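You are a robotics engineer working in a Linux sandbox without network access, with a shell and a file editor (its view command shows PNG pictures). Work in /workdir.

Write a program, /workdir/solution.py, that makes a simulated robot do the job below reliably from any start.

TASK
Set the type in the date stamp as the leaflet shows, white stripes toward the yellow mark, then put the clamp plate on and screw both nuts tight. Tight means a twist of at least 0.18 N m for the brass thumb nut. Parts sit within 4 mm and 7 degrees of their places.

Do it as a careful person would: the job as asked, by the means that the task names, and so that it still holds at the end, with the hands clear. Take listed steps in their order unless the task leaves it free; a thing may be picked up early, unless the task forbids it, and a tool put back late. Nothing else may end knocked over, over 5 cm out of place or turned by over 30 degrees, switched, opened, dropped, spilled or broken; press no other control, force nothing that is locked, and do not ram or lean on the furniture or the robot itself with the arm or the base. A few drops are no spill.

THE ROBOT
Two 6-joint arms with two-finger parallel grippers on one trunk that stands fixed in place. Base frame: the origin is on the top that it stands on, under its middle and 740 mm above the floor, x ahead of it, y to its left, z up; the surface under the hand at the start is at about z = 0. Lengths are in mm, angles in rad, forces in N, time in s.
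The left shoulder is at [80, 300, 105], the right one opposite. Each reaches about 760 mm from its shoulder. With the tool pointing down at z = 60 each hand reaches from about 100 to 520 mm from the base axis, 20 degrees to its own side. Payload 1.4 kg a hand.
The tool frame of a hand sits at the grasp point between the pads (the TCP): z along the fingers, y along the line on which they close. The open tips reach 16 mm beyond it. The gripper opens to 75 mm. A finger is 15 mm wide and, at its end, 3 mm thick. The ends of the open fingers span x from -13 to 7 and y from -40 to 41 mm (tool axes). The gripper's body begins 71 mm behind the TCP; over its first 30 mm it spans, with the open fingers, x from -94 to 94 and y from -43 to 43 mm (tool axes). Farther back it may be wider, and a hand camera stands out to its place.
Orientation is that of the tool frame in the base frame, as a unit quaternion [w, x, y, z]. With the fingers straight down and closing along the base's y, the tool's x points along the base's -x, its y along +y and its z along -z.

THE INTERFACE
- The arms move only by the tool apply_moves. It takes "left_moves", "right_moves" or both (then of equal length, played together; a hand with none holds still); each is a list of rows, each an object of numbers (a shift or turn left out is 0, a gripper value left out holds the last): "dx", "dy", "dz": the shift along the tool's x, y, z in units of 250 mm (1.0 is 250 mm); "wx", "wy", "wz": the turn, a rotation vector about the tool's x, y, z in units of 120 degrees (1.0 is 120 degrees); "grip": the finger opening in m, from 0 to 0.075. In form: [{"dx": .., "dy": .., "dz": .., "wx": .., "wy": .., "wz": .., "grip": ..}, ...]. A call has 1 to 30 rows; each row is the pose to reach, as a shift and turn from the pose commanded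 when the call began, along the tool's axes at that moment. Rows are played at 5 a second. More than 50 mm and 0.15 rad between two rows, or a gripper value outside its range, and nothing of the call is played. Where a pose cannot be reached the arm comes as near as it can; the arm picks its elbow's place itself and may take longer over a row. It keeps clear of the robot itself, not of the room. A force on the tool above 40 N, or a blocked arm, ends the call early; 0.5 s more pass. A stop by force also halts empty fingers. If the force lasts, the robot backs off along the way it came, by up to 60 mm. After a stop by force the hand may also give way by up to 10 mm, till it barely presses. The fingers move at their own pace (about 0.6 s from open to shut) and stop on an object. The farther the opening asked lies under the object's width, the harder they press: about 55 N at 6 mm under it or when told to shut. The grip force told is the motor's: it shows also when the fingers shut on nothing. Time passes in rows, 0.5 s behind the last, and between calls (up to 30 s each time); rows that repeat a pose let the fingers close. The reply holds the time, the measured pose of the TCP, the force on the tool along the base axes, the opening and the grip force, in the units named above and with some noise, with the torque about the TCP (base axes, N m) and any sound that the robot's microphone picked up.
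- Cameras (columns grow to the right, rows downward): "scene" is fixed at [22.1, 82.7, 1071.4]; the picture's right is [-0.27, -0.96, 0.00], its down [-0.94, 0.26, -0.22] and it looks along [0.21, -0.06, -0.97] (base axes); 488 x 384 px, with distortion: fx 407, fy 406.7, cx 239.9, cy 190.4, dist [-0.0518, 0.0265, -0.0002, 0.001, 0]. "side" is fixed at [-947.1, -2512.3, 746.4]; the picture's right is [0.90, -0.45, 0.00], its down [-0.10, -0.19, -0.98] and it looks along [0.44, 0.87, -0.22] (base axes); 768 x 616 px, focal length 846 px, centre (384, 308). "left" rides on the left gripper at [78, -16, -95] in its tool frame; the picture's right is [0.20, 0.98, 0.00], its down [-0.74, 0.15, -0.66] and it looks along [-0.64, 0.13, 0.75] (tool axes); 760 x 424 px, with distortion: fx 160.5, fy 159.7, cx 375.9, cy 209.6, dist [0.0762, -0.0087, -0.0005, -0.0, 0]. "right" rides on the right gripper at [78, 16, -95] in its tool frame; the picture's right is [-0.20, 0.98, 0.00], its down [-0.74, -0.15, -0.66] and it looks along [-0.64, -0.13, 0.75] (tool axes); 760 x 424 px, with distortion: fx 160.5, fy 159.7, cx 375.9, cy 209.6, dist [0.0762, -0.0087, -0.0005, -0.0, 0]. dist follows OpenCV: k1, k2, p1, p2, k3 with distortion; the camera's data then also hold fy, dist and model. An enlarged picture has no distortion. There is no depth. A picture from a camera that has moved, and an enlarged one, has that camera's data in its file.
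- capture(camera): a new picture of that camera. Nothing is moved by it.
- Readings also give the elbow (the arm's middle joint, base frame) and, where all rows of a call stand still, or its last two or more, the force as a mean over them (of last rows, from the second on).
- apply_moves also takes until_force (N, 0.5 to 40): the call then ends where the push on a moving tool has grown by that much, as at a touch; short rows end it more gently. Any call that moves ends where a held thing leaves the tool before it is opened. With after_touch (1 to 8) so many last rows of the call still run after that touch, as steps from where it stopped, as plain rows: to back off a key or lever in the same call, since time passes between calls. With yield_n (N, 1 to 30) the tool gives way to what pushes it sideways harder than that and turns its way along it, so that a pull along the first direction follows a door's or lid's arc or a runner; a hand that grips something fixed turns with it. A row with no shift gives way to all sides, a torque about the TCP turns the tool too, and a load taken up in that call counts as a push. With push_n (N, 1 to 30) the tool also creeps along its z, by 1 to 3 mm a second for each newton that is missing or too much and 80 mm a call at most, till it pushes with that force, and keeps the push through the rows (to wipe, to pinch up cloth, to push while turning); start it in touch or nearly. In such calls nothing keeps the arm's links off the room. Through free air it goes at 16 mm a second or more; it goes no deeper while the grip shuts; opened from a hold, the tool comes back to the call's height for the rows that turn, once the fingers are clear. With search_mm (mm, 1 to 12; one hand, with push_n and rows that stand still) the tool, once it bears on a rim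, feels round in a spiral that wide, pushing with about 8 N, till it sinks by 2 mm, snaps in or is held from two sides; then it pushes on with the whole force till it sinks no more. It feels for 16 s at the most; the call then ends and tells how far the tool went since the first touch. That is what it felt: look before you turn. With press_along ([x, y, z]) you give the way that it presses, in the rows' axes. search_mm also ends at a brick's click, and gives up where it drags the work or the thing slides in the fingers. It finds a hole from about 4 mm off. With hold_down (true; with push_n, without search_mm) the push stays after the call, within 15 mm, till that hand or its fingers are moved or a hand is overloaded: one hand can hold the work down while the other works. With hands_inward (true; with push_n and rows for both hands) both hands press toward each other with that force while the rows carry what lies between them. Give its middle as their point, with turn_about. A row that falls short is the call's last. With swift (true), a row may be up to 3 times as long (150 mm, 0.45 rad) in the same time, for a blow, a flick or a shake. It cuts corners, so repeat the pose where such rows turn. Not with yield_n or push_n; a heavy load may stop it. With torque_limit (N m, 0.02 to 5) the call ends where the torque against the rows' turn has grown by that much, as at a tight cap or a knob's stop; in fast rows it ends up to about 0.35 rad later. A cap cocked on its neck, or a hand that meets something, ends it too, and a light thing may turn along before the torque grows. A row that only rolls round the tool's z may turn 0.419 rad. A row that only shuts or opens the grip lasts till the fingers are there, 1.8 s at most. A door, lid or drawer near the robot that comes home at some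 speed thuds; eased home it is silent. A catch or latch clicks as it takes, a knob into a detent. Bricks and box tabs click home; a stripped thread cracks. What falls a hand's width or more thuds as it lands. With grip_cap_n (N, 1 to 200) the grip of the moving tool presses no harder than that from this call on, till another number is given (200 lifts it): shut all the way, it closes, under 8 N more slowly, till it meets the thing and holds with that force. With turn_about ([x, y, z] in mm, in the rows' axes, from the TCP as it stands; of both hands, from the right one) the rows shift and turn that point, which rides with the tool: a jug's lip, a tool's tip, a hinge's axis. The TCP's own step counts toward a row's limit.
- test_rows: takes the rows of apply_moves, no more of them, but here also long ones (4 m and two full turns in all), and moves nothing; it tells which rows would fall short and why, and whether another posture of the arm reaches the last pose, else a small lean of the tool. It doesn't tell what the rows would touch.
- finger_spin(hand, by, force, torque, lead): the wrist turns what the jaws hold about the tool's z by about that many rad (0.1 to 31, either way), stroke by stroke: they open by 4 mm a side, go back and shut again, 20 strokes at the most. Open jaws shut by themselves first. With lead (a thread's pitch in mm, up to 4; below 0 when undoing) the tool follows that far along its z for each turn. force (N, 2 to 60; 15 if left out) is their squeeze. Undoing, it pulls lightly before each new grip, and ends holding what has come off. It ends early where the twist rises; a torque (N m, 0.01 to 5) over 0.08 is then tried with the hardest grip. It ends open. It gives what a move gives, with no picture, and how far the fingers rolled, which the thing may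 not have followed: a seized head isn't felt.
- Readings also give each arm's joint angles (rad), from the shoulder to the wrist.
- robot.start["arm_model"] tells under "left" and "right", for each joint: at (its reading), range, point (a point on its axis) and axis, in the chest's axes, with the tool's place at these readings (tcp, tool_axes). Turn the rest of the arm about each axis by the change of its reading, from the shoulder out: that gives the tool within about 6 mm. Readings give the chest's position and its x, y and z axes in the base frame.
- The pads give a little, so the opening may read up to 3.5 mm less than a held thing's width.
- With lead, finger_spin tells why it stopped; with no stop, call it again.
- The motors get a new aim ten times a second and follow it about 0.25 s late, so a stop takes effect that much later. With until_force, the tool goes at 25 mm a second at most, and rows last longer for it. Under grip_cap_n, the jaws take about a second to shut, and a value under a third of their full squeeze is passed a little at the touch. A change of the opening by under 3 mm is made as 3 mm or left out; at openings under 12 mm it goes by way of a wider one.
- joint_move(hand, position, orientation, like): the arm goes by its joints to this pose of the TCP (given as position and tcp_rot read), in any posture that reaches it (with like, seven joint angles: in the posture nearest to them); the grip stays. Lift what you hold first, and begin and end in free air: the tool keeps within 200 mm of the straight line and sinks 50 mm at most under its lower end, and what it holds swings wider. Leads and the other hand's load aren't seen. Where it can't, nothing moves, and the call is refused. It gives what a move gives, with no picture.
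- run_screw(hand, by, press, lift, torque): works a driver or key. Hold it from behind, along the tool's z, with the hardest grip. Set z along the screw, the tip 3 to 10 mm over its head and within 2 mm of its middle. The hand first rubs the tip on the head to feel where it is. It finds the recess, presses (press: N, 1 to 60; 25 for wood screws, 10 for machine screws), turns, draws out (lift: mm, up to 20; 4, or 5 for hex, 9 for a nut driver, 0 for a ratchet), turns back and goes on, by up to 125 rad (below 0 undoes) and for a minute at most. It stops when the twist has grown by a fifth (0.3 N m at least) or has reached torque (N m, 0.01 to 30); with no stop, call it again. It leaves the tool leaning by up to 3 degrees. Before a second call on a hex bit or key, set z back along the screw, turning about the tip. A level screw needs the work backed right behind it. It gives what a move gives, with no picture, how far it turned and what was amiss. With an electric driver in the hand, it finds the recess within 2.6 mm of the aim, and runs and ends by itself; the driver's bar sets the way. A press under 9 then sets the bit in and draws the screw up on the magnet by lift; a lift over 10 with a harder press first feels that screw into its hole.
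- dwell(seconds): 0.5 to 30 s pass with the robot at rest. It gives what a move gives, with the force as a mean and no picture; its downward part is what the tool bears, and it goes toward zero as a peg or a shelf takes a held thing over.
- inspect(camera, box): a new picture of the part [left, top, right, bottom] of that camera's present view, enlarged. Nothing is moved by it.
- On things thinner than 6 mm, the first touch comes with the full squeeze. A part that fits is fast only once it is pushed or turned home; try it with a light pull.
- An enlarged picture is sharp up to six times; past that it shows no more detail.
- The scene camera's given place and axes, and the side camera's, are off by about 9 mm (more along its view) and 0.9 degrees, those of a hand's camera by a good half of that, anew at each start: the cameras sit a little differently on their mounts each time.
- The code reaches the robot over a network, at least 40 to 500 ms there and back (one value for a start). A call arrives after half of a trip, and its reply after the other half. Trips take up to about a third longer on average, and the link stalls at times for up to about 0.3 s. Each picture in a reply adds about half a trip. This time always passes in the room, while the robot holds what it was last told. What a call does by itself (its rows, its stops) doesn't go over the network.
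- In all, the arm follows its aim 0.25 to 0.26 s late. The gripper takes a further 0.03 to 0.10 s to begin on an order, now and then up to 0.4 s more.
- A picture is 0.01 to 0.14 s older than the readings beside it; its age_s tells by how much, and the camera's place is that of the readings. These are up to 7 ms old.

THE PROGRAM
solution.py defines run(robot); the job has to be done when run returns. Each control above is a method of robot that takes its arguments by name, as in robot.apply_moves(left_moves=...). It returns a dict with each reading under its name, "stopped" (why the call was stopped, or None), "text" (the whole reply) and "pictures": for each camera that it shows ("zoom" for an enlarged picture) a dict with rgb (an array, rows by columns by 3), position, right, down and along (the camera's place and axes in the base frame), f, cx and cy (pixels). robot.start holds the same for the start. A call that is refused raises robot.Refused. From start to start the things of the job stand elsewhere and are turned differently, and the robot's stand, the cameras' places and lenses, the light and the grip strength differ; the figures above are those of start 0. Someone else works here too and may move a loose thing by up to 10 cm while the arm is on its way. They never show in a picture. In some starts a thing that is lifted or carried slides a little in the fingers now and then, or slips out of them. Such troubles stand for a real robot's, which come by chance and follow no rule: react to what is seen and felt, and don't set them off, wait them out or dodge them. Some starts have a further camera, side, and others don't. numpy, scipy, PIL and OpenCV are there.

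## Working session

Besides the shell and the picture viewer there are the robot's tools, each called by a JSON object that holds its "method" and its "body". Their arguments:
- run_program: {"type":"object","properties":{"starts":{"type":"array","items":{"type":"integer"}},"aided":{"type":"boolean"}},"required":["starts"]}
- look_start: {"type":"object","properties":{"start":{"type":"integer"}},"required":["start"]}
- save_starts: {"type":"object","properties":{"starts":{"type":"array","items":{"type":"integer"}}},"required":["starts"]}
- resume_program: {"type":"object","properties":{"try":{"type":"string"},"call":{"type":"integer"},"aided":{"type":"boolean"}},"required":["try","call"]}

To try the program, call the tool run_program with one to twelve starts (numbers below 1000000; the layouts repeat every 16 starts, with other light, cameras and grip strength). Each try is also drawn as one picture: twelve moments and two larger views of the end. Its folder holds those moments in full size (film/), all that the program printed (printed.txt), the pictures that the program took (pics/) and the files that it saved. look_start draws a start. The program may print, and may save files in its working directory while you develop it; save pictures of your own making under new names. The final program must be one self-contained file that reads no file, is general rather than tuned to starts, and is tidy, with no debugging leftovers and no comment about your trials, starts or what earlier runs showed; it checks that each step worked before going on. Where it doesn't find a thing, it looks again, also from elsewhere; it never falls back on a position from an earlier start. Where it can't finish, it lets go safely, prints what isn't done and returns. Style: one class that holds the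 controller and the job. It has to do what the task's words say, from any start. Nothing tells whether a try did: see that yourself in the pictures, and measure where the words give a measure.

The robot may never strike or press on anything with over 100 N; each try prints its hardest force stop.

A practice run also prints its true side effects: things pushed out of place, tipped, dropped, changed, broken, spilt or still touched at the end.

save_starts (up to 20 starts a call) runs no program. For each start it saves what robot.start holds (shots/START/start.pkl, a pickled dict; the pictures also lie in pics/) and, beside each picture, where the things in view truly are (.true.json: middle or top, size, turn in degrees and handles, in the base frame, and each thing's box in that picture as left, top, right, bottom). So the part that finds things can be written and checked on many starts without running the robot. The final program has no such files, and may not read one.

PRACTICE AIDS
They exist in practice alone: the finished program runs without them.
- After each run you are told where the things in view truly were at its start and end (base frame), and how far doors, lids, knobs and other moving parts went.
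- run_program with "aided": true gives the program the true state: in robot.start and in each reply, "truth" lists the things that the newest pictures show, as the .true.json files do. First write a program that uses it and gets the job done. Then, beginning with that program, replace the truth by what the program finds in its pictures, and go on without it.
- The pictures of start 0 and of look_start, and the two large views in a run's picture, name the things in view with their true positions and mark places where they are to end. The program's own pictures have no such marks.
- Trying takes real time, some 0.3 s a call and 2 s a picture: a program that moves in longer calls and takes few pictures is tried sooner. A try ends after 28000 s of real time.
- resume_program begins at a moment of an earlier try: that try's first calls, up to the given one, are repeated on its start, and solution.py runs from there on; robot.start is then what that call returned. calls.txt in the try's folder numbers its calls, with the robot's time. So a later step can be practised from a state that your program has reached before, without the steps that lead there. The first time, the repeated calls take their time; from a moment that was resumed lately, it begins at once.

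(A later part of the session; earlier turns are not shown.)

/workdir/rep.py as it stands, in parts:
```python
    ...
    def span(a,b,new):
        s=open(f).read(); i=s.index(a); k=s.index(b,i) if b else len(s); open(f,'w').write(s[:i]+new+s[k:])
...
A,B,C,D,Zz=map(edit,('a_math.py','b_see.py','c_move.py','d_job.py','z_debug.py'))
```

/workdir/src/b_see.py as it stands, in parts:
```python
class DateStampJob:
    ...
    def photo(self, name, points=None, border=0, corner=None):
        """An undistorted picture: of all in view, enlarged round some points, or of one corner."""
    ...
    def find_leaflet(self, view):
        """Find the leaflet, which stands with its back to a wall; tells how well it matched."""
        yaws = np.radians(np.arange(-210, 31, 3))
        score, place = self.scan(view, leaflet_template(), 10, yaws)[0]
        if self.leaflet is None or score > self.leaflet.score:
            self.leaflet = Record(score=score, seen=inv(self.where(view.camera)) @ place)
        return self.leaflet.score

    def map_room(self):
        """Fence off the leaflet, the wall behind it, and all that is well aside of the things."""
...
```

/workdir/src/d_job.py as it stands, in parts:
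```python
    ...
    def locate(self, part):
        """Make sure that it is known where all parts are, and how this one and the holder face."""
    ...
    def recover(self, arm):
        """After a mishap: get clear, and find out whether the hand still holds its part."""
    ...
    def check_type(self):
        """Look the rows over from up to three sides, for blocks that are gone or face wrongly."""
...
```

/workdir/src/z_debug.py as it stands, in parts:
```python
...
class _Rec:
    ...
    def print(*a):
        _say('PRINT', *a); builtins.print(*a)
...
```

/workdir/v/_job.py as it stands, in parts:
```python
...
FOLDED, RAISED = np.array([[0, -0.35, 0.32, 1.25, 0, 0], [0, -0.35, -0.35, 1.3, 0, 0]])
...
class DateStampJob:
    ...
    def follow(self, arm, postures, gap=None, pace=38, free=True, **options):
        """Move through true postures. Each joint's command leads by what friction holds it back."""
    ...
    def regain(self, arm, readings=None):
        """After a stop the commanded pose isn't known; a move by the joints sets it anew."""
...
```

```bash
cd /workdir && cat src/d_job.py
```

```text
    # --------------------------------------------------------------------------- surveying

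    def missing(self):
        return [part for part in self.parts if not part.known]

    def search(self):
        """Look for the missing parts from above and from the hands, moving the arms in between."""
        swings = [(), (0, 0), (1.1, -0.5), (-0.5, 1.1)]
        for attempt in range(32):
            if attempt < len(swings) or attempt % 4 == 0:
                scatter = self.random.uniform(-0.8, 1.3, 2)
                for arm, swing in zip(self.arms, swings[attempt] if attempt < 4 else scatter):
                    self.park(arm, swing)
                names = ["scene"] + [arm.name for arm in self.arms] * (attempt > 1)
            else:
                names = [self.roam(self.arms[attempt % 2])]
            for name in names:
                self.discover(name)
                if not self.missing():
                    return
        raise LookupError("not found: " + ", ".join(part.name for part in self.missing()))

    def roam(self, arm):
        """Point a hand's camera at some stretch of the table; gives the camera's name."""
        spots = self.random.uniform((0, -350, 0), (550, 350, 0), (12, 3))
        probes = [Record(parent=None, local=pose(spot), shape=self.nuts[0].shape)
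                  for spot in spots + arm.base[:3, 3] * (1, 1, 0)]
        try:
            self.travel(arm, self.viewpoint([arm], probes, np.ones(len(probes))).posture)
        except RuntimeError:
            self.recover(arm)
        return arm.name

    def unread(self, parts):
        """The parts of which it isn't known yet which way their mark faces."""
        return [part for part in parts
                if part.shape.mark and part.facing < (2 if part is self.holder else 1)]

    def visit(self, arms, parts, gap=None, count=4):
        """Look at some parts from the side with a hand's camera, the unread ones above all.

        With a gap, the camera is checked on the fingertips first; tells whether those showed.
        """
        unread = self.unread(parts)
        weights = np.array([1 if part in unread else 0.25 for part in parts])
        stand = self.viewpoint(arms, parts, weights)
        self.travel(stand.arm, stand.posture, gap)
        checked = gap is not None and self.find_fingertips(stand.arm)
        if gap is not None:
            self.register(stand.arm.name)
        chosen = [part for k, part in enumerate(stand.parts) if part in unread or k < count]
        for part in sorted(chosen, key=lambda part: part.shape.radius > 50):
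            self.look(stand.arm.name, part)
        return checked

    def calibrate(self, arm):
        """Learn how a hand's camera sits and how its joints read, from a few looks round."""
        gaps = [75, 20]
        for _ in range(5):
            if gaps and self.visit([arm], self.loose(), gaps[0]):
                gaps.pop(0)
        self.park(arm)

    def survey(self):
        """Find everything, and learn the errors of cameras and joints from several views."""
        if self.find_leaflet(self.photo("scene")) < 0.68:
            for arm in self.arms:
                self.regain(arm)
                self.follow(arm, [FOLDED - 0.8 * arm.side * np.eye(6)[0]])
            self.find_leaflet(self.photo("scene"))
        self.map_room()
        self.search()
        self.map_room()
        for arm in self.arms:
            self.calibrate(arm)
        self.map_room()

    def locate(self, part):
        """Make sure that it is known where all parts are, and how this one and the holder face."""
        for attempt in range(7):
            if self.missing():
                self.search()
            if self.perched(part, self.where(part)):
                self.visit(self.arms, [part])
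            unread = self.unread([part, self.holder])
            if not unread:
                return
            self.visit(self.arms, self.unread(self.loose()) if attempt == 0 else unread, count=0)
            if attempt % 3 == 2:
                for lost in self.unread([part, self.holder]):
                    lost.known = False
        raise RuntimeError(f"can't tell which way the {unread[0].name} faces")

    # --------------------------------------------------------------------------- handling

    def approach(self, part, grasp, gap):
        """Bring the open hand to where it stands back from a part, and follow the part by sight."""
        arm, back = grasp.arm, pose(-42 * Z)
        for _ in range(3):
            self.travel(arm, self.reach(arm, self.where(part) @ grasp.tool @ back), gap)
            offset = between(self.where(arm), self.sight(arm, part) @ grasp.tool @ back)
            if norm(offset[3:]) > 0.5 or norm(offset[:3]) > 25:
                raise RuntimeError(f"the {part.name} has been moved")
            if norm(offset[:2]) < 6 and norm(offset[3:]) < 0.1:
                break

    def sight(self, arm, part):
        """A part's pose after one more look at it."""
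        if not self.look(arm.name, part):
            part.known = False
            raise RuntimeError(f"the {part.name} isn't where it was")
        if self.unread([part]):
            raise RuntimeError(f"the {part.name} has been moved")
        return self.where(part)

    def pick(self, part, grasp):
        """Take a part with the planned grasp and lift it."""
        arm, target = grasp.arm, self.where(part) @ grasp.tool
        part.failures.append((arm.name, target))
        goal = self.reach(arm, target)
        gaps = grasp.width + np.array([16, 12, 8])
        rooms = [self.clearance(arm, goal, gap, [part], alone=True) for gap in gaps]
        gap = gaps[np.argmax(np.minimum(rooms, min(max(rooms), 1) - 1e-3))]
        if self.where(self.partner(arm))[2, 3] < 130:
            self.park(self.partner(arm))
        self.make_way(arm, [goal])
        self.approach(part, grasp, gap)
        self.glide(arm, self.where(part) @ grasp.tool @ pose(-27 * Z), pace=8)
        target = self.sight(arm, part) @ grasp.tool
        if norm(between(self.where(arm), target)[:2]) > 12:
            raise RuntimeError(f"the {part.name} has been moved")
        if self.clearance(arm, self.reach(arm, target), gap - 2, [part]) < -2:
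            raise RuntimeError(f"there is no room to take the {part.name}")
        self.settle(arm, target @ pose(-26 * Z), (gap - grasp.width) / 6)
        self.glide(arm, target @ pose(-9 * Z), pace=14)
        if part is self.plate:    # it is thin, so the fingertips go right down to the table
            target = pose(-1.5 * Z) @ target
        self.glide(arm, target, pace=5)
        self.settle(arm, target, 2.5)
        self.grip(arm, 0)
        if not -4.5 < arm.gap - grasp.width < 2.5:
            self.grip(arm, gap)
            self.loosen(part, (4, 4, 0, 0, 0, 0.2))
            part.upset = True
            raise RuntimeError(f"the {part.name} wasn't gripped as planned")
        in_slot = part in self.blocks and part.parent is self.holder
        self.take_hold(arm, part)
        if in_slot:
            target = pose((HOLDER_TOP - SLOT_FLOOR) * Z) @ target
            self.glide(arm, target, pace=3, free=False)
        self.glide(arm, pose(6 * Z) @ target @ pose(-2 * Z), pace=5, free=False)
        self.glide(arm, pose(4 * Z) @ target @ pose(-38 * Z), pace=16)
        self.check_hold(arm)
        part.failures.pop()

    def take_hold(self, arm, part):
        """The pads centre what they grip and turn it square to the closing line."""
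        local = inv(self.where(arm)) @ self.where(part)
        closing = local[1, :3]
        axis = unit(closing * (1, 1, 0)) if part in self.nuts else np.rint(closing)
        centre = carry(local, [part.shape.centre])[0] * (1, 0, 1)
        squaring = pose(centre, np.cross(local[:3, :3] @ axis, Y)) @ pose(-local[:3, 3])
        place = self.where(arm) @ squaring @ local @ pose(-part.shape.centre)
        self.attach(part, arm, place, (1.5, 0.5, 1.5, 0.01, 0.03, 0.01))
        arm.held, arm.width, arm.doubts = part, arm.gap, 0

    def check_hold(self, arm):
        """See how the part sits in the fingers now: it may have slid."""
        part = arm.held
        if arm.gap > arm.width - 4:
            view = self.close_up(arm.name, part)
            for slide in (0.5, 4):
                self.loosen(part, slide * np.array([1, 0.1, 1, 0.003, 0.03, 0.003]))
                if self.track(part, view):
                    arm.doubts = 0
                    return
        arm.doubts += 1
        raise RuntimeError(f"the {part.name} isn't in the fingers as it should be")

    def release(self, arm, parent, place, deviations, gap):
        self.attach(arm.held, parent, place, deviations)
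        arm.held = None
        self.grip(arm, gap)

    def set_down(self, arm, place, check=True):
        """Put the held part on the table."""
        part = arm.held
        part.failures.append((arm.name, place @ inv(part.local)))
        self.travel(arm, self.reach(arm, pose(4 * Z) @ place @ inv(part.local) @ pose(-38 * Z)))
        if check:
            self.check_hold(arm)
        target = place @ inv(part.local)
        self.glide(arm, pose(3 * Z) @ target @ pose(-5 * Z), pace=14)
        self.glide(arm, pose(-0.7 * Z) @ target, pace=4, free=False)
        self.release(arm, None, place, (2, 2, 0.4, 0.004, 0.004, 0.04), arm.width + 13)
        self.glide(arm, target @ pose(-42 * Z), pace=14)
        part.failures.pop()

    def lay_aside(self, arm):
        """Put the held part on a free stretch of the table, upright or else as it is held."""
        part = arm.held
        tilted = self.where(part).copy()
        tilted[:3, 3] = 0
        tilted[2, 3] = part.shape.rounding - carry(tilted, part.shape.corners)[:, 2].min()
        for rest in (SAME, tilted, pose(12 * Z) @ tilted):
            places = self.relay_places(part, [rest])
            hold = Record(tool=inv(part.local), width=arm.gap, cost=0)
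            costs, twins = self.grasp_costs(arm, part, places, [hold])
            if np.isfinite(costs).any():
                best = costs.argmin()
                self.set_down(arm, places[best] @ part.shape.twins[twins[best, 0]], check=False)
                self.lose(part)
                return
        raise RuntimeError(f"there is no place to put the {part.name} down")

    def lose(self, part):
        """Note that a part has to be searched for, and may have tumbled."""
        part.known, part.parent, part.upset = False, None, True
        if part is self.plate:
            part.shape = plate_shape()

    @staticmethod
    def shoving_tools(part, place, way):
        """Costs and poses for shut fingers that move a part this way, from behind or by its top."""
        centre = carry(place, [part.shape.centre])[0] * (1, 1, 0)
        ahead, aside, heights = ((carry(place, part.shape.point) - centre)
                                 @ np.c_[way, np.cross(Z, way), Z]).T
        rear = ahead[abs(aside) < 25].min()
        floor = max(heights[(abs(aside) < 25) & (ahead < rear + 8)].min() - 1, 0)
        behind = pose(centre + way * (rear - 5) + floor * Z, np.arctan2(way[1], way[0]) * Z)
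        options = []
        for lean in np.radians([0, 25, -25, 40, -40, 50, -50, 56, -56, 61, -61]):
            height = 3 + 10 * np.cos(lean) + 3 * abs(np.sin(lean))
            tool = behind @ pose(height * Z, (np.pi + lean) * X) @ pose((-5, 0, -6))
            options.append((lean ** 2, tool))
        # The last resort is to drag it by its top, as it may slip or topple.
        top = pose(centre + (heights[np.hypot(ahead, aside) < 15].max() - 4) * Z)
        for spin, lean in itertools.product(spins(12), np.radians([0, -25])):
            options.append((6 + lean ** 2, top @ spin @ DOWN @ pose(turn=lean * Y) @ pose(-16 * Z)))
        return map(np.array, zip(*options))

    def shoves(self, part, place):
        """The shoves that the arms can give a part at this place."""
        points = carry(place, part.shape.point[::4])
        for shift in np.vstack([ring(distance, 0, 32) for distance in (40, 70, 100)]):
            path = points + np.outer((0, 0.3, 0.65, 1), shift)[:, None]
            room = self.room(path, np.zeros(len(points)), [part])
            if room.min() < min(room[0] - 0.5, 2):
                continue
            costs, tools = self.shoving_tools(part, place, unit(shift))
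            stroke = shift + 6 * unit(shift)    # the fingers begin a little behind the part
            stages = [tools @ pose(-42 * Z), *(pose(k * stroke) @ tools for k in (0, 0.5, 1))]
            for arm in self.arms:
                postures = arm_joints(arm.base, np.array(stages))
                fit = self.leeway(arm, postures).min(0) > 0.05
                if fit.any():
                    room = self.clearance(arm, postures[:, fit], 0, [part], alone=True)
                    fit[fit] = room.min(0) > 1.5
                if fit.any():
                    best = np.where(fit, costs, np.inf).argmin()
                    yield Record(cost=1 + costs[best] + norm(shift) / 200, arm=arm,
                                 tool=tools[best], shift=shift, stroke=stroke)

    def plan_shove(self, part):
        """The first of the shoves that bring a part to where it can be gripped."""
        def promise(end):
            return end.cost + max(self.remoteness(end.place[:3, 3]) - 620, 0) / 30

        best = Record(cost=np.inf, first=None)
        ends = [Record(cost=0, place=self.where(part), first=None)]
        for _ in range(12):
            start = min(ends, key=promise)
            for shove in self.shoves(part, start.place):
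                end = Record(cost=start.cost + shove.cost, place=pose(shove.shift) @ start.place,
                             first=start.first or shove)
                ends.append(end)
                if end.cost < best.cost:    # best if it also does where the shove falls short
                    places = np.array([end.place, pose(-14 * unit(shove.shift)) @ end.place])
                    full, short = np.min([self.grasp_costs(arm, part, places, part.shape.grasps)[0]
                                          for arm in self.arms], (0, 2))
                    cost = end.cost + full + 3 * (short == np.inf)
                    if cost < best.cost:
                        best = Record(cost=cost, first=end.first)
            ends = [end for end in ends if promise(end) + 2.5 < best.cost
                    and norm((end.place - start.place)[:3, 3]) > 30]
            if not ends:
                break
        return best.first

    def shove(self, part):
        """Where no grasp is to be had, move a part over the table to a better place."""
        place = self.where(part)
        if self.perched(part, place):    # how it comes to lie can't be foreseen; just get it clear
            shove = min(self.shoves(part, place), default=None,
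                        key=lambda shove: shove.cost + self.random.uniform(0, 3)
                        + 3 * self.perched(part, pose(shove.shift) @ place))
< truncated lines 298-403 >
...self.plate.shape = plate_shape(seated=True)
        self.leave_on_holder(arm, seat, 72)

    def stud_costs(self, shift):
        """With the holder shifted: the cost of getting at both studs, and of each hold on it."""
        holder, nut = self.holder, self.nuts[0]
        start = holder.local
        holder.local = pose(shift) @ start
        seats = holder.local @ np.array(nut.places)
        studs = [self.grasp_costs(arm, nut, seats, nut.shape.grasps, seating=True)[0]
                 for arm in self.arms]
        holds = [self.grasp_costs(arm, holder, holder.local[None], holder.shape.grasps)[0][0]
                 for arm in self.arms]
        foot = carry(holder.local, holder.shape.point * (1, 1, 0.25))
        room = self.room(foot, np.zeros(len(foot)), [holder, self.plate, *self.blocks])
        holder.local = start
        return np.min(studs, (0, 2)).sum(), np.array(holds) + 0.1 * max(15 - room, 0) * any(shift)

    def shift_holder(self):
        """Slide the holder a little way if a stud stands where no hand gets at it from above."""
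        holder, self.shift_due = self.holder, False
        shifts = np.vstack([np.zeros(3), ring(22, 0, 12), ring(34, 0, 12)])
        studs, holds = map(np.array, zip(*map(self.stud_costs, shifts)))
        costs = (studs + norm(shifts, axis=1) / 200)[:, None, None] + holds + holds[0]
        if not costs.min() < studs[0] - 0.5:
            return
        best, side, choice = np.unravel_index(costs.argmin(), costs.shape)
        shift, arm, tool = shifts[best], self.arms[side], holder.shape.grasps[choice].tool
        self.make_way(arm, [self.reach(arm, pose(shift) @ holder.local @ tool)])
        self.travel(arm, self.reach(arm, holder.local @ tool @ pose(-42 * Z)), 75)
        self.look_at_holder(arm)
        self.settle(arm, holder.local @ tool @ pose(-36 * Z), 1)
        self.glide(arm, holder.local @ tool, pace=5)
        self.grip(arm, 0)
        start, gripped = holder.local, self.where(arm)
        self.loosen(holder, (2, 2, 0, 0, 0, 0.03))
        for lead in np.arange(4, norm(shift) + 40, 4):    # the hand takes some of the weight
            aim = pose(lead * unit(shift) + min(lead, 7) * Z) @ gripped
            self.follow(arm, [self.reach(arm, aim)], free=False)
            gone = (self.where(arm) - gripped)[:3, 3] * (1, 1, 0)
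            holder.local = pose(gone) @ start
            if (gone - shift) @ unit(shift) > -2:
                break
        self.follow(arm, [self.posture(arm)], free=False)
        self.grip(arm, 75)
        self.rise(arm, 42)
        self.look_at_holder(arm)

    def widest_stroke(self, arms, place, grasps):
        """An arm, and its tool's poses on a nut at this place, that turn the nut far in one go."""
        best = Record(merit=0)
        spare = [self.holder, self.plate, *self.nuts]
        places = np.array([place, pose(36 * Z) @ place])
        for arm, grasp in itertools.product(arms, grasps):
            tools = inv(spins(TURN_STEPS)) @ grasp
            postures = arm_joints(arm.base, places[:, None] @ tools)
            free = self.leeway(arm, postures) > 0.07
            if free.any():
                room = self.clearance(arm, postures[free], 38, spare, loaded=False, alone=True)
                free[free] = room > 1
            lengths = [np.argmin(np.roll(free[0], -first)) for first in range(TURN_STEPS)] * free[1]
            first = np.argmax(lengths)
            merit = lengths[first] * grasp[2, 2] ** 8
            if merit > best.merit:
                stroke = np.roll(tools, -first, 0)[:lengths[first]]
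                best = Record(merit=merit, arm=arm, tools=stroke)
        if best.merit == 0 or len(best.tools) < 5:
            raise RuntimeError("there is no room to turn a nut")
        self.make_way(best.arm, arm_joints(best.arm.base, place @ best.tools[::5]))
        return best.arm, best.tools

    def turn_nut(self, arm, nut, tools, press):
        """One stroke with a light push, in small steps once the nut bears; tells if it is tight."""
        place = self.where(nut) if nut.parent is self.holder else self.where(arm) @ inv(tools[0])
        depths = press + THREAD_PITCH * np.arange(len(tools)) / TURN_STEPS
        sinking = np.array([pose(-depth * Z) for depth in depths])
        postures = self.subdivide(arm, self.reach(arm, sinking @ place @ tools), 50, 0.045)
        done = 0
        for _ in postures:
            careful = nut.small_steps > 0
            last = min(done + (1 if careful else 42), len(postures) - 1)
            if last == done:
                break
            way = postures[last:done:-3][::-1]
            if self.follow(arm, way, free=False, torque_limit=1 if careful else 0.25):
                gain = arm.twist - np.median(nut.idle_twists)
                if gain > NUT_TWIST:
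                    return True
                done, nut.small_steps = last, 8 if gain > 0.15 else nut.small_steps - 1
                if nut.small_steps < 0:
                    nut.idle_twists.append(arm.twist)
            elif careful:
                raise RuntimeError(f"the {arm.name} arm was stopped while turning {nut.name}")
            else:
                done, nut.small_steps = norm(postures - self.posture(arm), axis=1).argmin(), 8
        return False

    def start_nut(self, arm, seat):
        """Set a nut on its stud and give it a first turn; a light pull shows whether it took."""
        nut = arm.held
        place = self.where(self.holder) @ pose(THREAD_LENGTH * Z) @ seat
        tools = self.widest_stroke([arm], place, [inv(nut.local)])[1]
        seat = seat @ tools[0] @ nut.local
        stud = Record(name="stud", parent=self.holder, local=pose(seat[:3, 3] * (1, 1, 0)),
                      state=None, known=True, shape=stud_shape())
        back = -(seat @ inv(nut.local))[:3, 2]
        offset = self.hover(arm, seat, [44 * back])
        self.loosen(self.holder, (1, 1, 0, 0, 0, 0))
        # If the stud doesn't show from any side, the plate's pose and the feel have to do.
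        if not self.look(arm.name, stud) and len(nut.failures) < 3:
            raise RuntimeError("the stud isn't seen where it should be")
        self.glide(arm, self.over(arm, seat, *0.8 * offset), pace=6)
        self.look(arm.name, stud)
        self.glide(arm, self.over(arm, seat, z=13), pace=4)
        self.settle(arm, self.over(arm, seat, z=13), 0.5)
        sweeps = [(0, 4, 0), (4, 0, 0), (0, 7, 0), (7, 0, 0)]
        sunk = self.lower(arm, seat, [THREAD_LENGTH - 1], sweeps)
        nut.idle_twists, nut.small_steps, nut.unseen = [0.1], 0, 0
        try:
            self.turn_nut(arm, nut, tools[:TURN_STEPS // 2 + 1], 1.5)
        except RuntimeError as trouble:
            if not sunk:
                raise
            print(f"The first turn ended early: {trouble}.")
        low = self.where(arm)
        self.rise(arm, 6)
        if self.where(arm)[2, 3] > low[2, 3] + 3.5:
            raise RuntimeError(f"{nut.name} didn't take the thread")
        self.glide(arm, low, pace=3, free=False)
        self.leave_on_holder(arm, pose((THREAD_LENGTH - 0.5) * Z) @ seat, 38)

    def on_stud(self, nut):
        """Whether a nut is on a stud; one that was lost from sight may turn up there again."""
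        for seat in self.free_seats(nut) * (nut.parent is None):
            miss = self.miss(nut, seat)
            if norm(miss[:2]) < 6 and miss[2] > -6 and self.where(nut)[2, 2] > 0.9:
                seat = pose(np.clip(miss[2], 0, THREAD_LENGTH) * Z) @ seat
                self.attach(nut, self.holder, self.where(self.holder) @ seat, (1, 1, 3, 0, 0, 0))
        return nut.parent is self.holder

    def look_at_nut(self, arm, nut):
        self.loosen(self.holder, (0.7, 0.7, 0, 0, 0, 0.007))
        self.loosen(nut, (0, 0, 0.4, 0, 0, 0))
        nut.unseen = 0 if self.look(arm.name, nut) else nut.unseen + 1
        if nut.unseen > 2:
            self.lose(nut)
        if nut.unseen:
            raise RuntimeError(f"{nut.name} isn't seen on its stud")

    def tighten(self, nut):
        """Turn a nut down stroke by stroke until it bears on the plate with the twist asked."""
        arm, tools = self.widest_stroke(self.arms, self.where(nut),
                                        [pose(Z) @ grasp.tool for grasp in nut.shape.grasps])
        self.travel(arm, self.reach(arm, pose(36 * Z) @ self.where(nut) @ tools[0]), 38)
        self.look_at_holder(arm)
        self.look_at_nut(arm, nut)
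        self.glide(arm, self.where(nut) @ tools[0], pace=6)
        for _ in range(8 * TURN_STEPS // (len(tools) - 1)):
            self.grip(arm, 0)
            if not 22 < arm.gap < 28:
                raise RuntimeError(f"{nut.name} wasn't gripped as planned")
            tight = self.turn_nut(arm, nut, tools, 0.5)
            if tight:    # ease off before letting go
                self.follow(arm, [self.posture(arm)], free=False)
            self.grip(arm, 38)
            self.regain(arm)
            on_nut = inv(self.where(nut)) @ self.where(arm)
            done = np.argmin([norm(between(on_nut, tool)[3:]) for tool in tools])
            nut.local = pose(-THREAD_PITCH * done / TURN_STEPS * Z) @ nut.local
            if tight:
                break
            self.follow(arm, self.reach(arm, self.where(nut) @ tools[done::-1]))
            self.look_at_nut(arm, nut)
        self.rise(arm, 36)
        self.look_at_holder(arm)
        self.look_at_nut(arm, nut)
        if not tight or nut.local[2, 3] > HOLDER_TOP + PLATE_THICKNESS + 2.5:
            raise RuntimeError(f"{nut.name} doesn't come down tight on the plate")
        nut.tight = True

    # ---------------------------------------------------------------------------- the job

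    def done(self, part):
        """Whether a part was last seen in its place; a nut also has to be tight."""
        if part in self.nuts:
            return part.tight
        if not part.known or part.parent is not self.holder:
            return False
        misses = [self.miss(part, part.places[0] @ twin) for twin in part.shape.twins]
        return any(norm(miss[:3]) < 3.3 and norm(miss[3:]) < 0.1 for miss in misses)

    def recover(self, arm):
        """After a mishap: get clear, and find out whether the hand still holds its part."""
        if arm.held is not None and abs(arm.gap - arm.width) > 4:
            self.lose(arm.held)
            arm.held = None
        if arm.held is None and 3 < arm.gap < 66 and self.where(arm)[2, 3] < 85:
            self.grip(arm, arm.gap + 6)
        if self.where(arm)[2, 3] < 85:
            self.rise(arm, 90 - self.where(arm)[2, 3])
        self.regain(arm)

    def advance(self, part):
        """Take the next step that brings a part toward its seat."""
        self.locate(part)
        if part in self.nuts and self.on_stud(part):
            self.tighten(part)
            return
        if part in self.nuts and self.shift_due:
            self.shift_holder()
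        move, arm = self.plan(part), part.parent
        if arm not in self.arms:
            if move is None:
                self.shove(part)
            else:
                self.pick(part, move)
        elif move is None or arm.doubts > 1:
            self.lay_aside(arm)
        elif not move.seated:
            self.set_down(arm, move.place)
        else:
            part.failures.append((arm.name, self.over(arm, move.place)))
            if part in self.blocks:
                self.insert_block(arm, move.place)
            elif part is self.plate:
                self.fit_plate(arm, move.place)
            else:
                self.start_nut(arm, move.place)

    def install(self, part):
        """Bring a part to its seat on the holder, beginning anew after a mishap."""
        troubles = 0
        for _ in range(24):
            try:
                if troubles:
                    for arm in self.arms:
                        self.recover(arm)
                if self.done(part):
                    return
                self.advance(part)
            except RuntimeError as trouble:
                print(f"Trouble: {trouble}.")
                troubles += 1
                if troubles > 8:
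                    break
        raise RuntimeError(f"the {part.name} isn't in its place")

    def check_type(self):
        """Look the rows over from up to three sides, for blocks that are gone or face wrongly."""
        verdicts = {block.name: None for block in self.blocks}
        for _ in range(3):
            doubtful = [block for block in self.blocks
                        if not verdicts[block.name] or block.facing < 2]
            if not doubtful:
                return
            stand = self.viewpoint(self.arms, doubtful, np.ones(len(doubtful)))
            self.travel(stand.arm, stand.posture)
            if self.follow_holder(stand.arm.name, 0.3):
                view = self.close_up(stand.arm.name, self.holder)
                for block in self.blocks:
                    self.read_mark(block, view)
                    verdict = self.fills(block, view)
                    if verdict is not None and not verdicts[block.name]:
                        verdicts[block.name] = verdict
        for block in self.blocks:
            if verdicts[block.name] is False:
                self.lose(block)

    def set_type(self):
        """Set all blocks, and see that each stands right before the plate covers them."""
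        for _ in range(3):
            for block in self.blocks:
                self.install(block)
            try:
                self.check_type()
            except RuntimeError as trouble:
                print(f"Trouble: {trouble}.")
                for arm in self.arms:
                    self.recover(arm)
            if all(self.done(block) for block in self.blocks):
                return
        raise RuntimeError("the type doesn't stay in its place")

    def withdraw(self, arm):
        """Put down what the hand still holds, and fold the arm away."""
        for _ in range(4):
            try:
                self.recover(arm)
                if arm.held is not None:
                    self.lay_aside(arm)
                self.park(arm)
                return
            except RuntimeError as trouble:
                print(f"Trouble: {trouble}.")
        print(f"The {arm.name} arm isn't folded away.")

    def run(self):
        """Do the job in the leaflet's order; whatever happens, end with the hands clear."""
        try:
            self.survey()
            self.set_type()
            for part in (self.plate, *self.nuts):
                self.install(part)
        except (RuntimeError, LookupError, ValueError) as trouble:
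            print(f"Giving up: {trouble}.")
        for arm in self.arms:
            self.withdraw(arm)
        undone = ", ".join(part.name for part in self.parts[1:] if not self.done(part))
        print(f"Not done: {undone}." if undone else "The type is set and both nuts are tight.")


def run(robot):
    DateStampJob(robot).run()
```

```bash
cd /workdir && cat src/z_debug.py; cat build.py; cat rep.py; cat tr.sh; cat dryall.sh
```

```text
# ======================= DEBUG TAIL (not part of the final program) =======================
import pickle as _pk, time as _time, os as _os, traceback as _tb
np.set_printoptions(precision=2, suppress=True, linewidth=200)
_TR = []


class _Rec:
    def __init__(s, robot):
        s._r, s.start, s.Refused, s.log, s.t = robot, robot.start, robot.Refused, [], 0

    def __getattr__(s, name):
        def f(**kw):
            try:
                r = getattr(s._r, name)(**kw)
            except s._r.Refused as e:
                s.log.append((name, kw, {'refused': str(e)})); _say('REFUSED', name, e); raise
            s.log.append((name, kw, {k: (v if k != 'pictures' else {n: {a: b for a, b in p.items() if a != 'rgb'} for n, p in v.items()}) for k, v in r.items()}))
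            s.t = r.get('t', s.t)
            extra = [l for l in r['text'].split('\n') if not l.startswith(('left_', 'right_', 'chest', 't:', 'left joints', 'right joints', 'stops so far')) and 'of its own' not in l]
            if extra or r['stopped']: _say('  REPLY', name, extra)
            return r
        return f


def _say(*a):
    r = _STATE.get('rec')
    line = ('%4d p%-3d %6.1f ' % (len(r.log), sum(e[0] == 'inspect' for e in r.log), r.t) if r else '') + ' '.join(str(x) for x in a)
    with open('trace.txt', 'a') as f: f.write(line + '\n')


_STATE = {}


def _p6(M):
    return np.r_[M[:3, 3], np.degrees(Rotation.from_matrix(M[:3, :3]).as_rotvec())].round(1)


def _instrument():
    C = DateStampJob
    def wrap(name, after=None, before=None):
        orig = getattr(C, name)
        def f(self, *a, **k):
            if before: before(self, *a, **k)
            r = orig(self, *a, **k)
            if after: after(self, r, *a, **k)
            return r
        setattr(C, name, f)
    def after_fit(self, fit, part, view, expected, spread):
        n = sum(e[0] == 'inspect' for e in self.robot.log)
        if fit is None:
            _say('    fit', part.name, view.name, None); return
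        d = between(expected, fit.seen)
        _say('    fit', part.name, view.name, 'sup %.2f share %.2f surp %.1f' % (fit.support, fit.share, fit.surprise), np.r_[d[:3], np.degrees(d[3:])].round(1))
        _STATE.setdefault('fits', []).append((n, part.name, fit.outline.pixel.astype(np.float32), self.convincing(fit)))
    wrap('fit', after_fit)
    wrap('identify', lambda s, r, v, b, c: _say('   identify', c, b.spot.round(), r and r.name, r and _p6(s.where(r)), r and r.facing))
    wrap('look', lambda s, r, n, p: _say('   look', n, p.name, r, _p6(p.local), 'facing', getattr(p, 'facing', 0)))
    wrap('plan', lambda s, r, p: _say(' plan', p.name, r and ({'seated': r.seated, 'place': _p6(r.place)} if hasattr(r, 'place') else (r.arm.name, _p6(r.tool), r.width))))
    wrap('follow', lambda s, r, arm, ps, *a, **k: _say('    follow', arm.name, _p6(s.where(arm))[:3], 'err', (s.where(arm) - arm_frames(arm.base, ps[-1])[-1])[:3, 3].round(1), 'mrad', (1e3 * (s.posture(arm) - ps[-1])).round(), arm.rising, 'gap', arm.gap, 'F', s.robot.log[-1][2].get(arm.name + '_contact_force'), 'M', arm.twist))
    wrap('settle', lambda s, r, arm, t, *a, **k: _say('    settle', arm.name, between(s.where(arm), t)[:3].round(1), np.degrees(between(s.where(arm), t)[3:]).round(1), 'lag', (1e3 * (arm.reading - arm.command)).round()))
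    wrap('turn_nut', lambda s, r, arm, nut, t, p: _say('   TURN', r, len(t), 'twist', arm.twist, nut.idle_twists[-3:], 'z', nut.local[2, 3].round(1)))
    wrap('register', lambda s, r, n: _say('   register', n, [np.degrees(a.offset).round(1) for a in s.arms if a.name == n], (s.cameras[n].local - s.cameras[n].parent.mount)[:3, 3].round(1)))
    wrap('fills', lambda s, r, b, v: _say('   fills', b.name, r, 'facing', b.facing))
    wrap('follow_holder', lambda s, r, n, sh: _say('   holder', n, r, _p6(s.holder.local)))
    wrap('grip', lambda s, r, arm, g: _say('    grip', arm.name, g, arm.gap))
    wrap('miss', lambda s, r, p, seat: norm(r[3:]) < 0.2 and _say('   miss', p.name, np.r_[r[:3], np.degrees(r[3:])].round(2)))
    wrap('check_hold', lambda s, r, arm: _say('   hold', _p6(inv(arm.held.local))))
    wrap('find_leaflet', lambda s, r, v: _say(' leaflet', r, _p6(s.where(s.cameras['scene']) @ s.leaflet.seen)))
    for name in [n for n in ('search', 'visit', 'pick', 'set_down', 'insert_block', 'recover', 'park', 'discover', 'fit_plate', 'start_nut', 'tighten', 'shove', 'set_type', 'lay_aside', 'roam', 'shift_holder') if hasattr(C, n)]:
        wrap(name, before=lambda s, *a, _n=name, **k: _say(' >', _n, *[getattr(x, 'name', x) for x in a if isinstance(x, (str, float, int)) or hasattr(x, 'name')]))
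    def checkpoint(self, part):
        n = len(self.robot.log) + _STATE.get('base', 0)
        _say('INSTALL', part.name, 'call', n, 'offsets', [np.degrees(a.offset).round(1) for a in self.arms])
        _pk.dump({k: v for k, v in vars(self).items() if k != 'robot'}, open('ck_%d.pkl' % n, 'wb'))
    wrap('install', before=checkpoint)


def _ck(job):
    _pk.dump({k: v for k, v in vars(job).items() if k != 'robot'}, open('ck_%d.pkl' % (len(job.robot.log) + _STATE.get('base', 0)), 'wb'))


def run(robot):
    global print
    import builtins
    def print(*a):
        _say('PRINT', *a); builtins.print(*a)
    rec = _STATE['rec'] = _Rec(robot)
    _instrument()
    t0 = _time.time()
    try:
        if _RESUME:
            ck = min(_RESUME, key=lambda f: sum(norm(np.subtract(a.angles, robot.start[a.name + '_joint angles'])) for a in _pk.load(open(f, 'rb'))['arms']))
            job = DateStampJob.__new__(DateStampJob); vars(job).update(_pk.load(open(ck, 'rb'))); job.robot = rec
            _STATE['base'] = int(ck.split('_')[-1].split('.')[0]); _STATE['ck'] = ck; _say('RESUMED', ck)
            vars(job).setdefault('shift_due', True)
            if 'screens' not in vars(job):
                _L = job.where(job.cameras['scene']) @ job.leaflet.seen; job.screens = [solid(LEAFLET) @ inv(_L), np.array([[0, -1, 0, 95]]) @ inv(_L)]
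            for n in job.nuts: vars(n).setdefault('tight', any(n is t for t in vars(job).get('tight', [])))
            for p in job.parts:
                p.shape = (block_shape(p.shape.colour, BLOCK_LENGTHS[p.name.split()[1]]) if 'block' in p.name else nut_shape() if 'nut' in p.name else plate_shape(p.parent is job.holder) if 'plate' in p.name else holder_shape())
            fresh = _Rec(robot); fresh.start = _pk.load(open('/workdir/shots/0/start.pkl', 'rb'))
            for p, q in zip(job.parts, DateStampJob(fresh).parts): p.places = q.places
            DateStampJob.survey = lambda s: None
        else:
            job = DateStampJob(rec)
        _HOOK(job)
    except Exception:
        _say(_tb.format_exc()); print(_tb.format_exc()[-600:])
    finally:
        _say('END', [(p.name, p.known, getattr(p.parent, 'name', None), _p6(job.where(p))) for p in job.parts])
        _pk.dump((rec.log, _STATE.get('fits')), open('log.pkl', 'wb'))
        builtins.print('sim %.0f s, wall %.0f s, %d calls' % (rec.t, _time.time() - t0, len(rec.log)))
import sys,glob
# python3 build.py [final | debug [resume.pkl] [hook.py]]
src=''.join(open(f).read() for f in sorted(glob.glob('/workdir/src/[a-y]_*.py')))
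if sys.argv[1:2]!=['final']:
    res=[a for a in sys.argv[1:] if a.endswith('.pkl')]; hook=[a for a in sys.argv[1:] if a.endswith('.py')]
    src+=open('/workdir/src/z_debug.py').read()+'\n\n_RESUME = %r\n'%['/workdir/'+r for r in res]
    src+=open(hook[0]).read() if hook else 'def _HOOK(job): job.run()\n'
compile(src,'solution.py','exec'); open('/workdir/solution.py','w').write(src); print(len(src.split('\n')),'lines')
def edit(f):
    f='/workdir/src/'+f
    def rep(a,b,n=1):
        s=open(f).read(); assert s.count(a)>=1,('missing',a); assert n==0 or s.count(a)==n,('count',s.count(a),a); open(f,'w').write(s.replace(a,b))
    def span(a,b,new):
        s=open(f).read(); i=s.index(a); k=s.index(b,i) if b else len(s); open(f,'w').write(s[:i]+new+s[k:])
    rep.span=span
    return rep
A,B,C,D,Zz=map(edit,('a_math.py','b_see.py','c_move.py','d_job.py','z_debug.py'))
#!/bin/bash
# tr.sh run [from [to]] : compact trace
awk -v a=${2:-0} -v b=${3:-99999} '$1+0>=a && $1+0<=b' runs/$1/trace.txt | grep -v "\[.stops so far[^]]*N.\]$\|^  File\|^    \S\|^ *[~^]\| END " | sed -E -e 's/follow (.)[a-z]* /\1 /' -e 's/mrad.*gap/gap/' -e 's/ +/ /g' -e 's/ block//' | cut -c1-${W:-170}
(python3 dry.py 0 1 2 3 4 5 6 7 > d1.txt 2>&1 &  python3 dry.py 8 9 10 11 12 13 14 15 > d2.txt 2>&1; wait); cat d1.txt d2.txt | uniq -c | cut -c5-330
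```

```bash
cd /workdir && cat > e1.py <<'EOF'
from rep import *
D.span('''    def survey(self):''', '''    def locate(self, part):''', '''    def uncover_leaflet(self):
        """Find the leaflet from above; if that fails, swing the arms out of the view first."""
        if self.find_leaflet(self.photo("scene")) < 0.68:
            for arm in self.arms:
                self.regain(arm)
                self.follow(arm, [FOLDED - 0.8 * arm.side * np.eye(6)[0]])
            self.find_leaflet(self.photo("scene"))

    def survey(self):
        """Find everything, and learn the errors of cameras and joints from several views."""
        self.persist(self.uncover_leaflet)
        self.map_room()
        self.persist(self.search)
        self.map_room()
        for arm in self.arms:
            self.persist(self.calibrate, arm)
        self.map_room()

''')
D('''    def advance(self, part):''', '''    def persist(self, step, *arguments):
        """Take a step, beginning it anew after a mishap; it is left out if it keeps failing."""
        for troubles in range(5):
            try:
                for arm in self.arms * (troubles > 0):
                    self.recover(arm)
                step(*arguments)
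                return
            except RuntimeError as trouble:
                print(f"Trouble: {trouble}.")

    def advance(self, part):''')
D('''            try:
                self.check_type()
            except RuntimeError as trouble:
                print(f"Trouble: {trouble}.")
                for arm in self.arms:
                    self.recover(arm)
''', '''            self.persist(self.check_type)
''')
EOF
python3 e1.py && grep -n "self.arms = " src/b_see.py && sed -n 295,405p src/d_job.py && python3 build.py
```

```text
12:        self.arms = [self.add_arm("left", 1), self.add_arm("right", -1)]
    def shove(self, part):
        """Where no grasp is to be had, move a part over the table to a better place."""
        place = self.where(part)
        if self.perched(part, place):    # how it comes to lie can't be foreseen; just get it clear
            shove = min(self.shoves(part, place), default=None,
                        key=lambda shove: shove.cost + self.random.uniform(0, 3)
                        + 3 * self.perched(part, pose(shove.shift) @ place))
        else:
            shove = self.plan_shove(part)
        if shove is None:    # look at it anew, and allow less for the doubt about the leaflet
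            planes, margin = self.fixtures["leaflet"]
            part.known, self.fixtures["leaflet"] = False, (planes, max(margin - 4, 0))
            raise RuntimeError(f"no way to handle the {part.name} was found")
        arm = shove.arm
        self.make_way(arm, [self.reach(arm, pose(shove.stroke) @ shove.tool)])
        self.travel(arm, self.reach(arm, shove.tool @ pose(-42 * Z)), 0)
        tool = pose((self.sight(arm, part) - place)[:3, 3]) @ shove.tool
        self.settle(arm, tool @ pose(-36 * Z), 1.5)
        self.glide(arm, tool @ pose(-12 * Z), pace=8)
        self.glide(arm, tool, pace=4, free=False)
        part.known = False
        self.glide(arm, pose(shove.stroke) @ tool, pace=5, free=False)
        self.rise(arm, 50)

    # ------------------------------------------------------------------------- assembling

    def look_at_holder(self, arm, insist=True):
        seen = self.follow_holder(arm.name, 0.3) or self.follow_holder(arm.name, 2)
        if insist and not seen:
            self.holder.known = False
            raise RuntimeError("the holder isn't where it was")
        return seen

    def miss(self, part, seat):
        """How a part lies off its seat: shift and turn along the holder's axes."""
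        offset = between(self.where(self.holder) @ seat, self.where(part))
        return np.r_[seat[:3, :3] @ offset[:3], seat[:3, :3] @ offset[3:]]

    def over(self, arm, seat, x=0, y=0, z=0, yaw=0):
        """The tool's pose with the held part that far off its seat, along the holder's axes."""
        place = self.where(self.holder) @ pose((x, y, z)) @ seat @ pose(turn=yaw * Z)
        return place @ inv(arm.held.local)

    def hover(self, arm, seat, offsets):
        """Bring the held part to the first of these offsets from a seat where the holder shows."""
        offsets = np.array([*offsets, (0, 0, 42)])
        postures = [arm_joints(arm.base, self.over(arm, seat, *offset)) for offset in offsets]
        usable = [k for k, posture in enumerate(postures) if self.leeway(arm, posture) > 0.015
                  and self.clearance(arm, posture, arm.gap, alone=True) > -2]
        for k in usable:
            self.travel(arm, postures[k])
            if self.look_at_holder(arm, insist=k == usable[-1]):
                self.check_hold(arm)
                return offsets[k]
        raise RuntimeError(f"there is no room to bring the {arm.held.name} over its place")

    def lower(self, arm, seat, heights, sweeps):
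        """Lower the held part by stages, rubbing it to and fro where it rests on an edge."""
        for height in heights:
            self.glide(arm, self.over(arm, seat, z=height), pace=3, free=False)
            for sweep in [*sweeps, None]:
                miss = self.miss(arm.held, seat)
                if miss[2] < max(height, 0) + 2.2:
                    break
                if sweep is None:
                    return False
                if norm(miss[:2]) > 1.5:
                    self.glide(arm, self.over(arm, seat, *(miss[:3] + 3 * Z)), pace=3, free=False)
                    self.settle(arm, self.over(arm, seat, z=miss[2] + 3))
                x, y, yaw = np.array(sweep) * np.copysign(1, -miss[[0, 1, 5]] @ sweep)
                tools = [self.over(arm, seat, k * x, k * y, height, k * yaw) for k in (0, 1, -1, 0)]
                self.follow(arm, self.reach(arm, np.array(tools)), pace=1.5, free=False)
        return True

    def leave_on_holder(self, arm, seat, gap):
        """Let the held part go in its seat, and look how it sits there."""
        part = arm.held
        play = ((1, 0.5, 1, 0.02, 0.02, 0.02) if part in self.blocks
                else (0.6, 0.6, 0.4, 0.002, 0.002, 0.005))
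        self.release(arm, self.holder, self.where(self.holder) @ seat, play, gap)
        self.rise(arm, 40)
        self.look_at_holder(arm)
        if part is not self.plate:
            self.look(arm.name, part)

    def insert_block(self, arm, seat):
        """Bring a block down beside its neighbour, move it up to it, and lower it into the slot."""
        outward = 7 * np.sign(seat[0, 3] - self.blocks[0].places[0][0, 3])
        depth = HOLDER_TOP - SLOT_FLOOR
        self.hover(arm, seat, [(outward, 0, 44), (outward, 0, 38)])
        self.glide(arm, self.over(arm, seat, x=outward, z=26), pace=8)
        if self.miss(arm.held, seat)[2] < 30:
            self.glide(arm, self.over(arm, seat, z=depth + 3), pace=4)
            self.look_at_holder(arm)
            self.settle(arm, self.over(arm, seat, z=depth + 3))
            self.lower(arm, seat, (depth - 5.5, -1), [(0, 5, 0), (4, 0, 0), (0, 7, 0.04)])
            if self.miss(arm.held, seat)[2] < depth - 4:    # a finger may rest on the neighbour
                self.leave_on_holder(arm, seat, arm.width + 10)
                return
        raise RuntimeError(f"the {arm.held.name} doesn't go into its slot")

    def fit_plate(self, arm, seat):
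        """The plate hides the holder, so it comes in from a side that leaves the camera a view."""
        aside = arm.side * np.sign((seat @ inv(arm.held.local))[1, 1])
        offset = self.hover(arm, seat, [(0, y * aside, 44) for y in (40, -50, 60, -65, 25, -35)])
        self.glide(arm, self.over(arm, seat, y=offset[1] / 5, z=33), pace=8)
        self.look(arm.name, self.holder)
        self.glide(arm, self.over(arm, seat, z=29), pace=3)
        self.settle(arm, self.over(arm, seat, z=29), 0.5)
        sweeps = [(5, 0, 0), (0, 4, 0), (0, 0, 0.025), (9, 0, 0), (0, 7, 0), (13, 0, 0)]
        if not self.lower(arm, seat, (18, 11, -1), sweeps):
2363 lines
```

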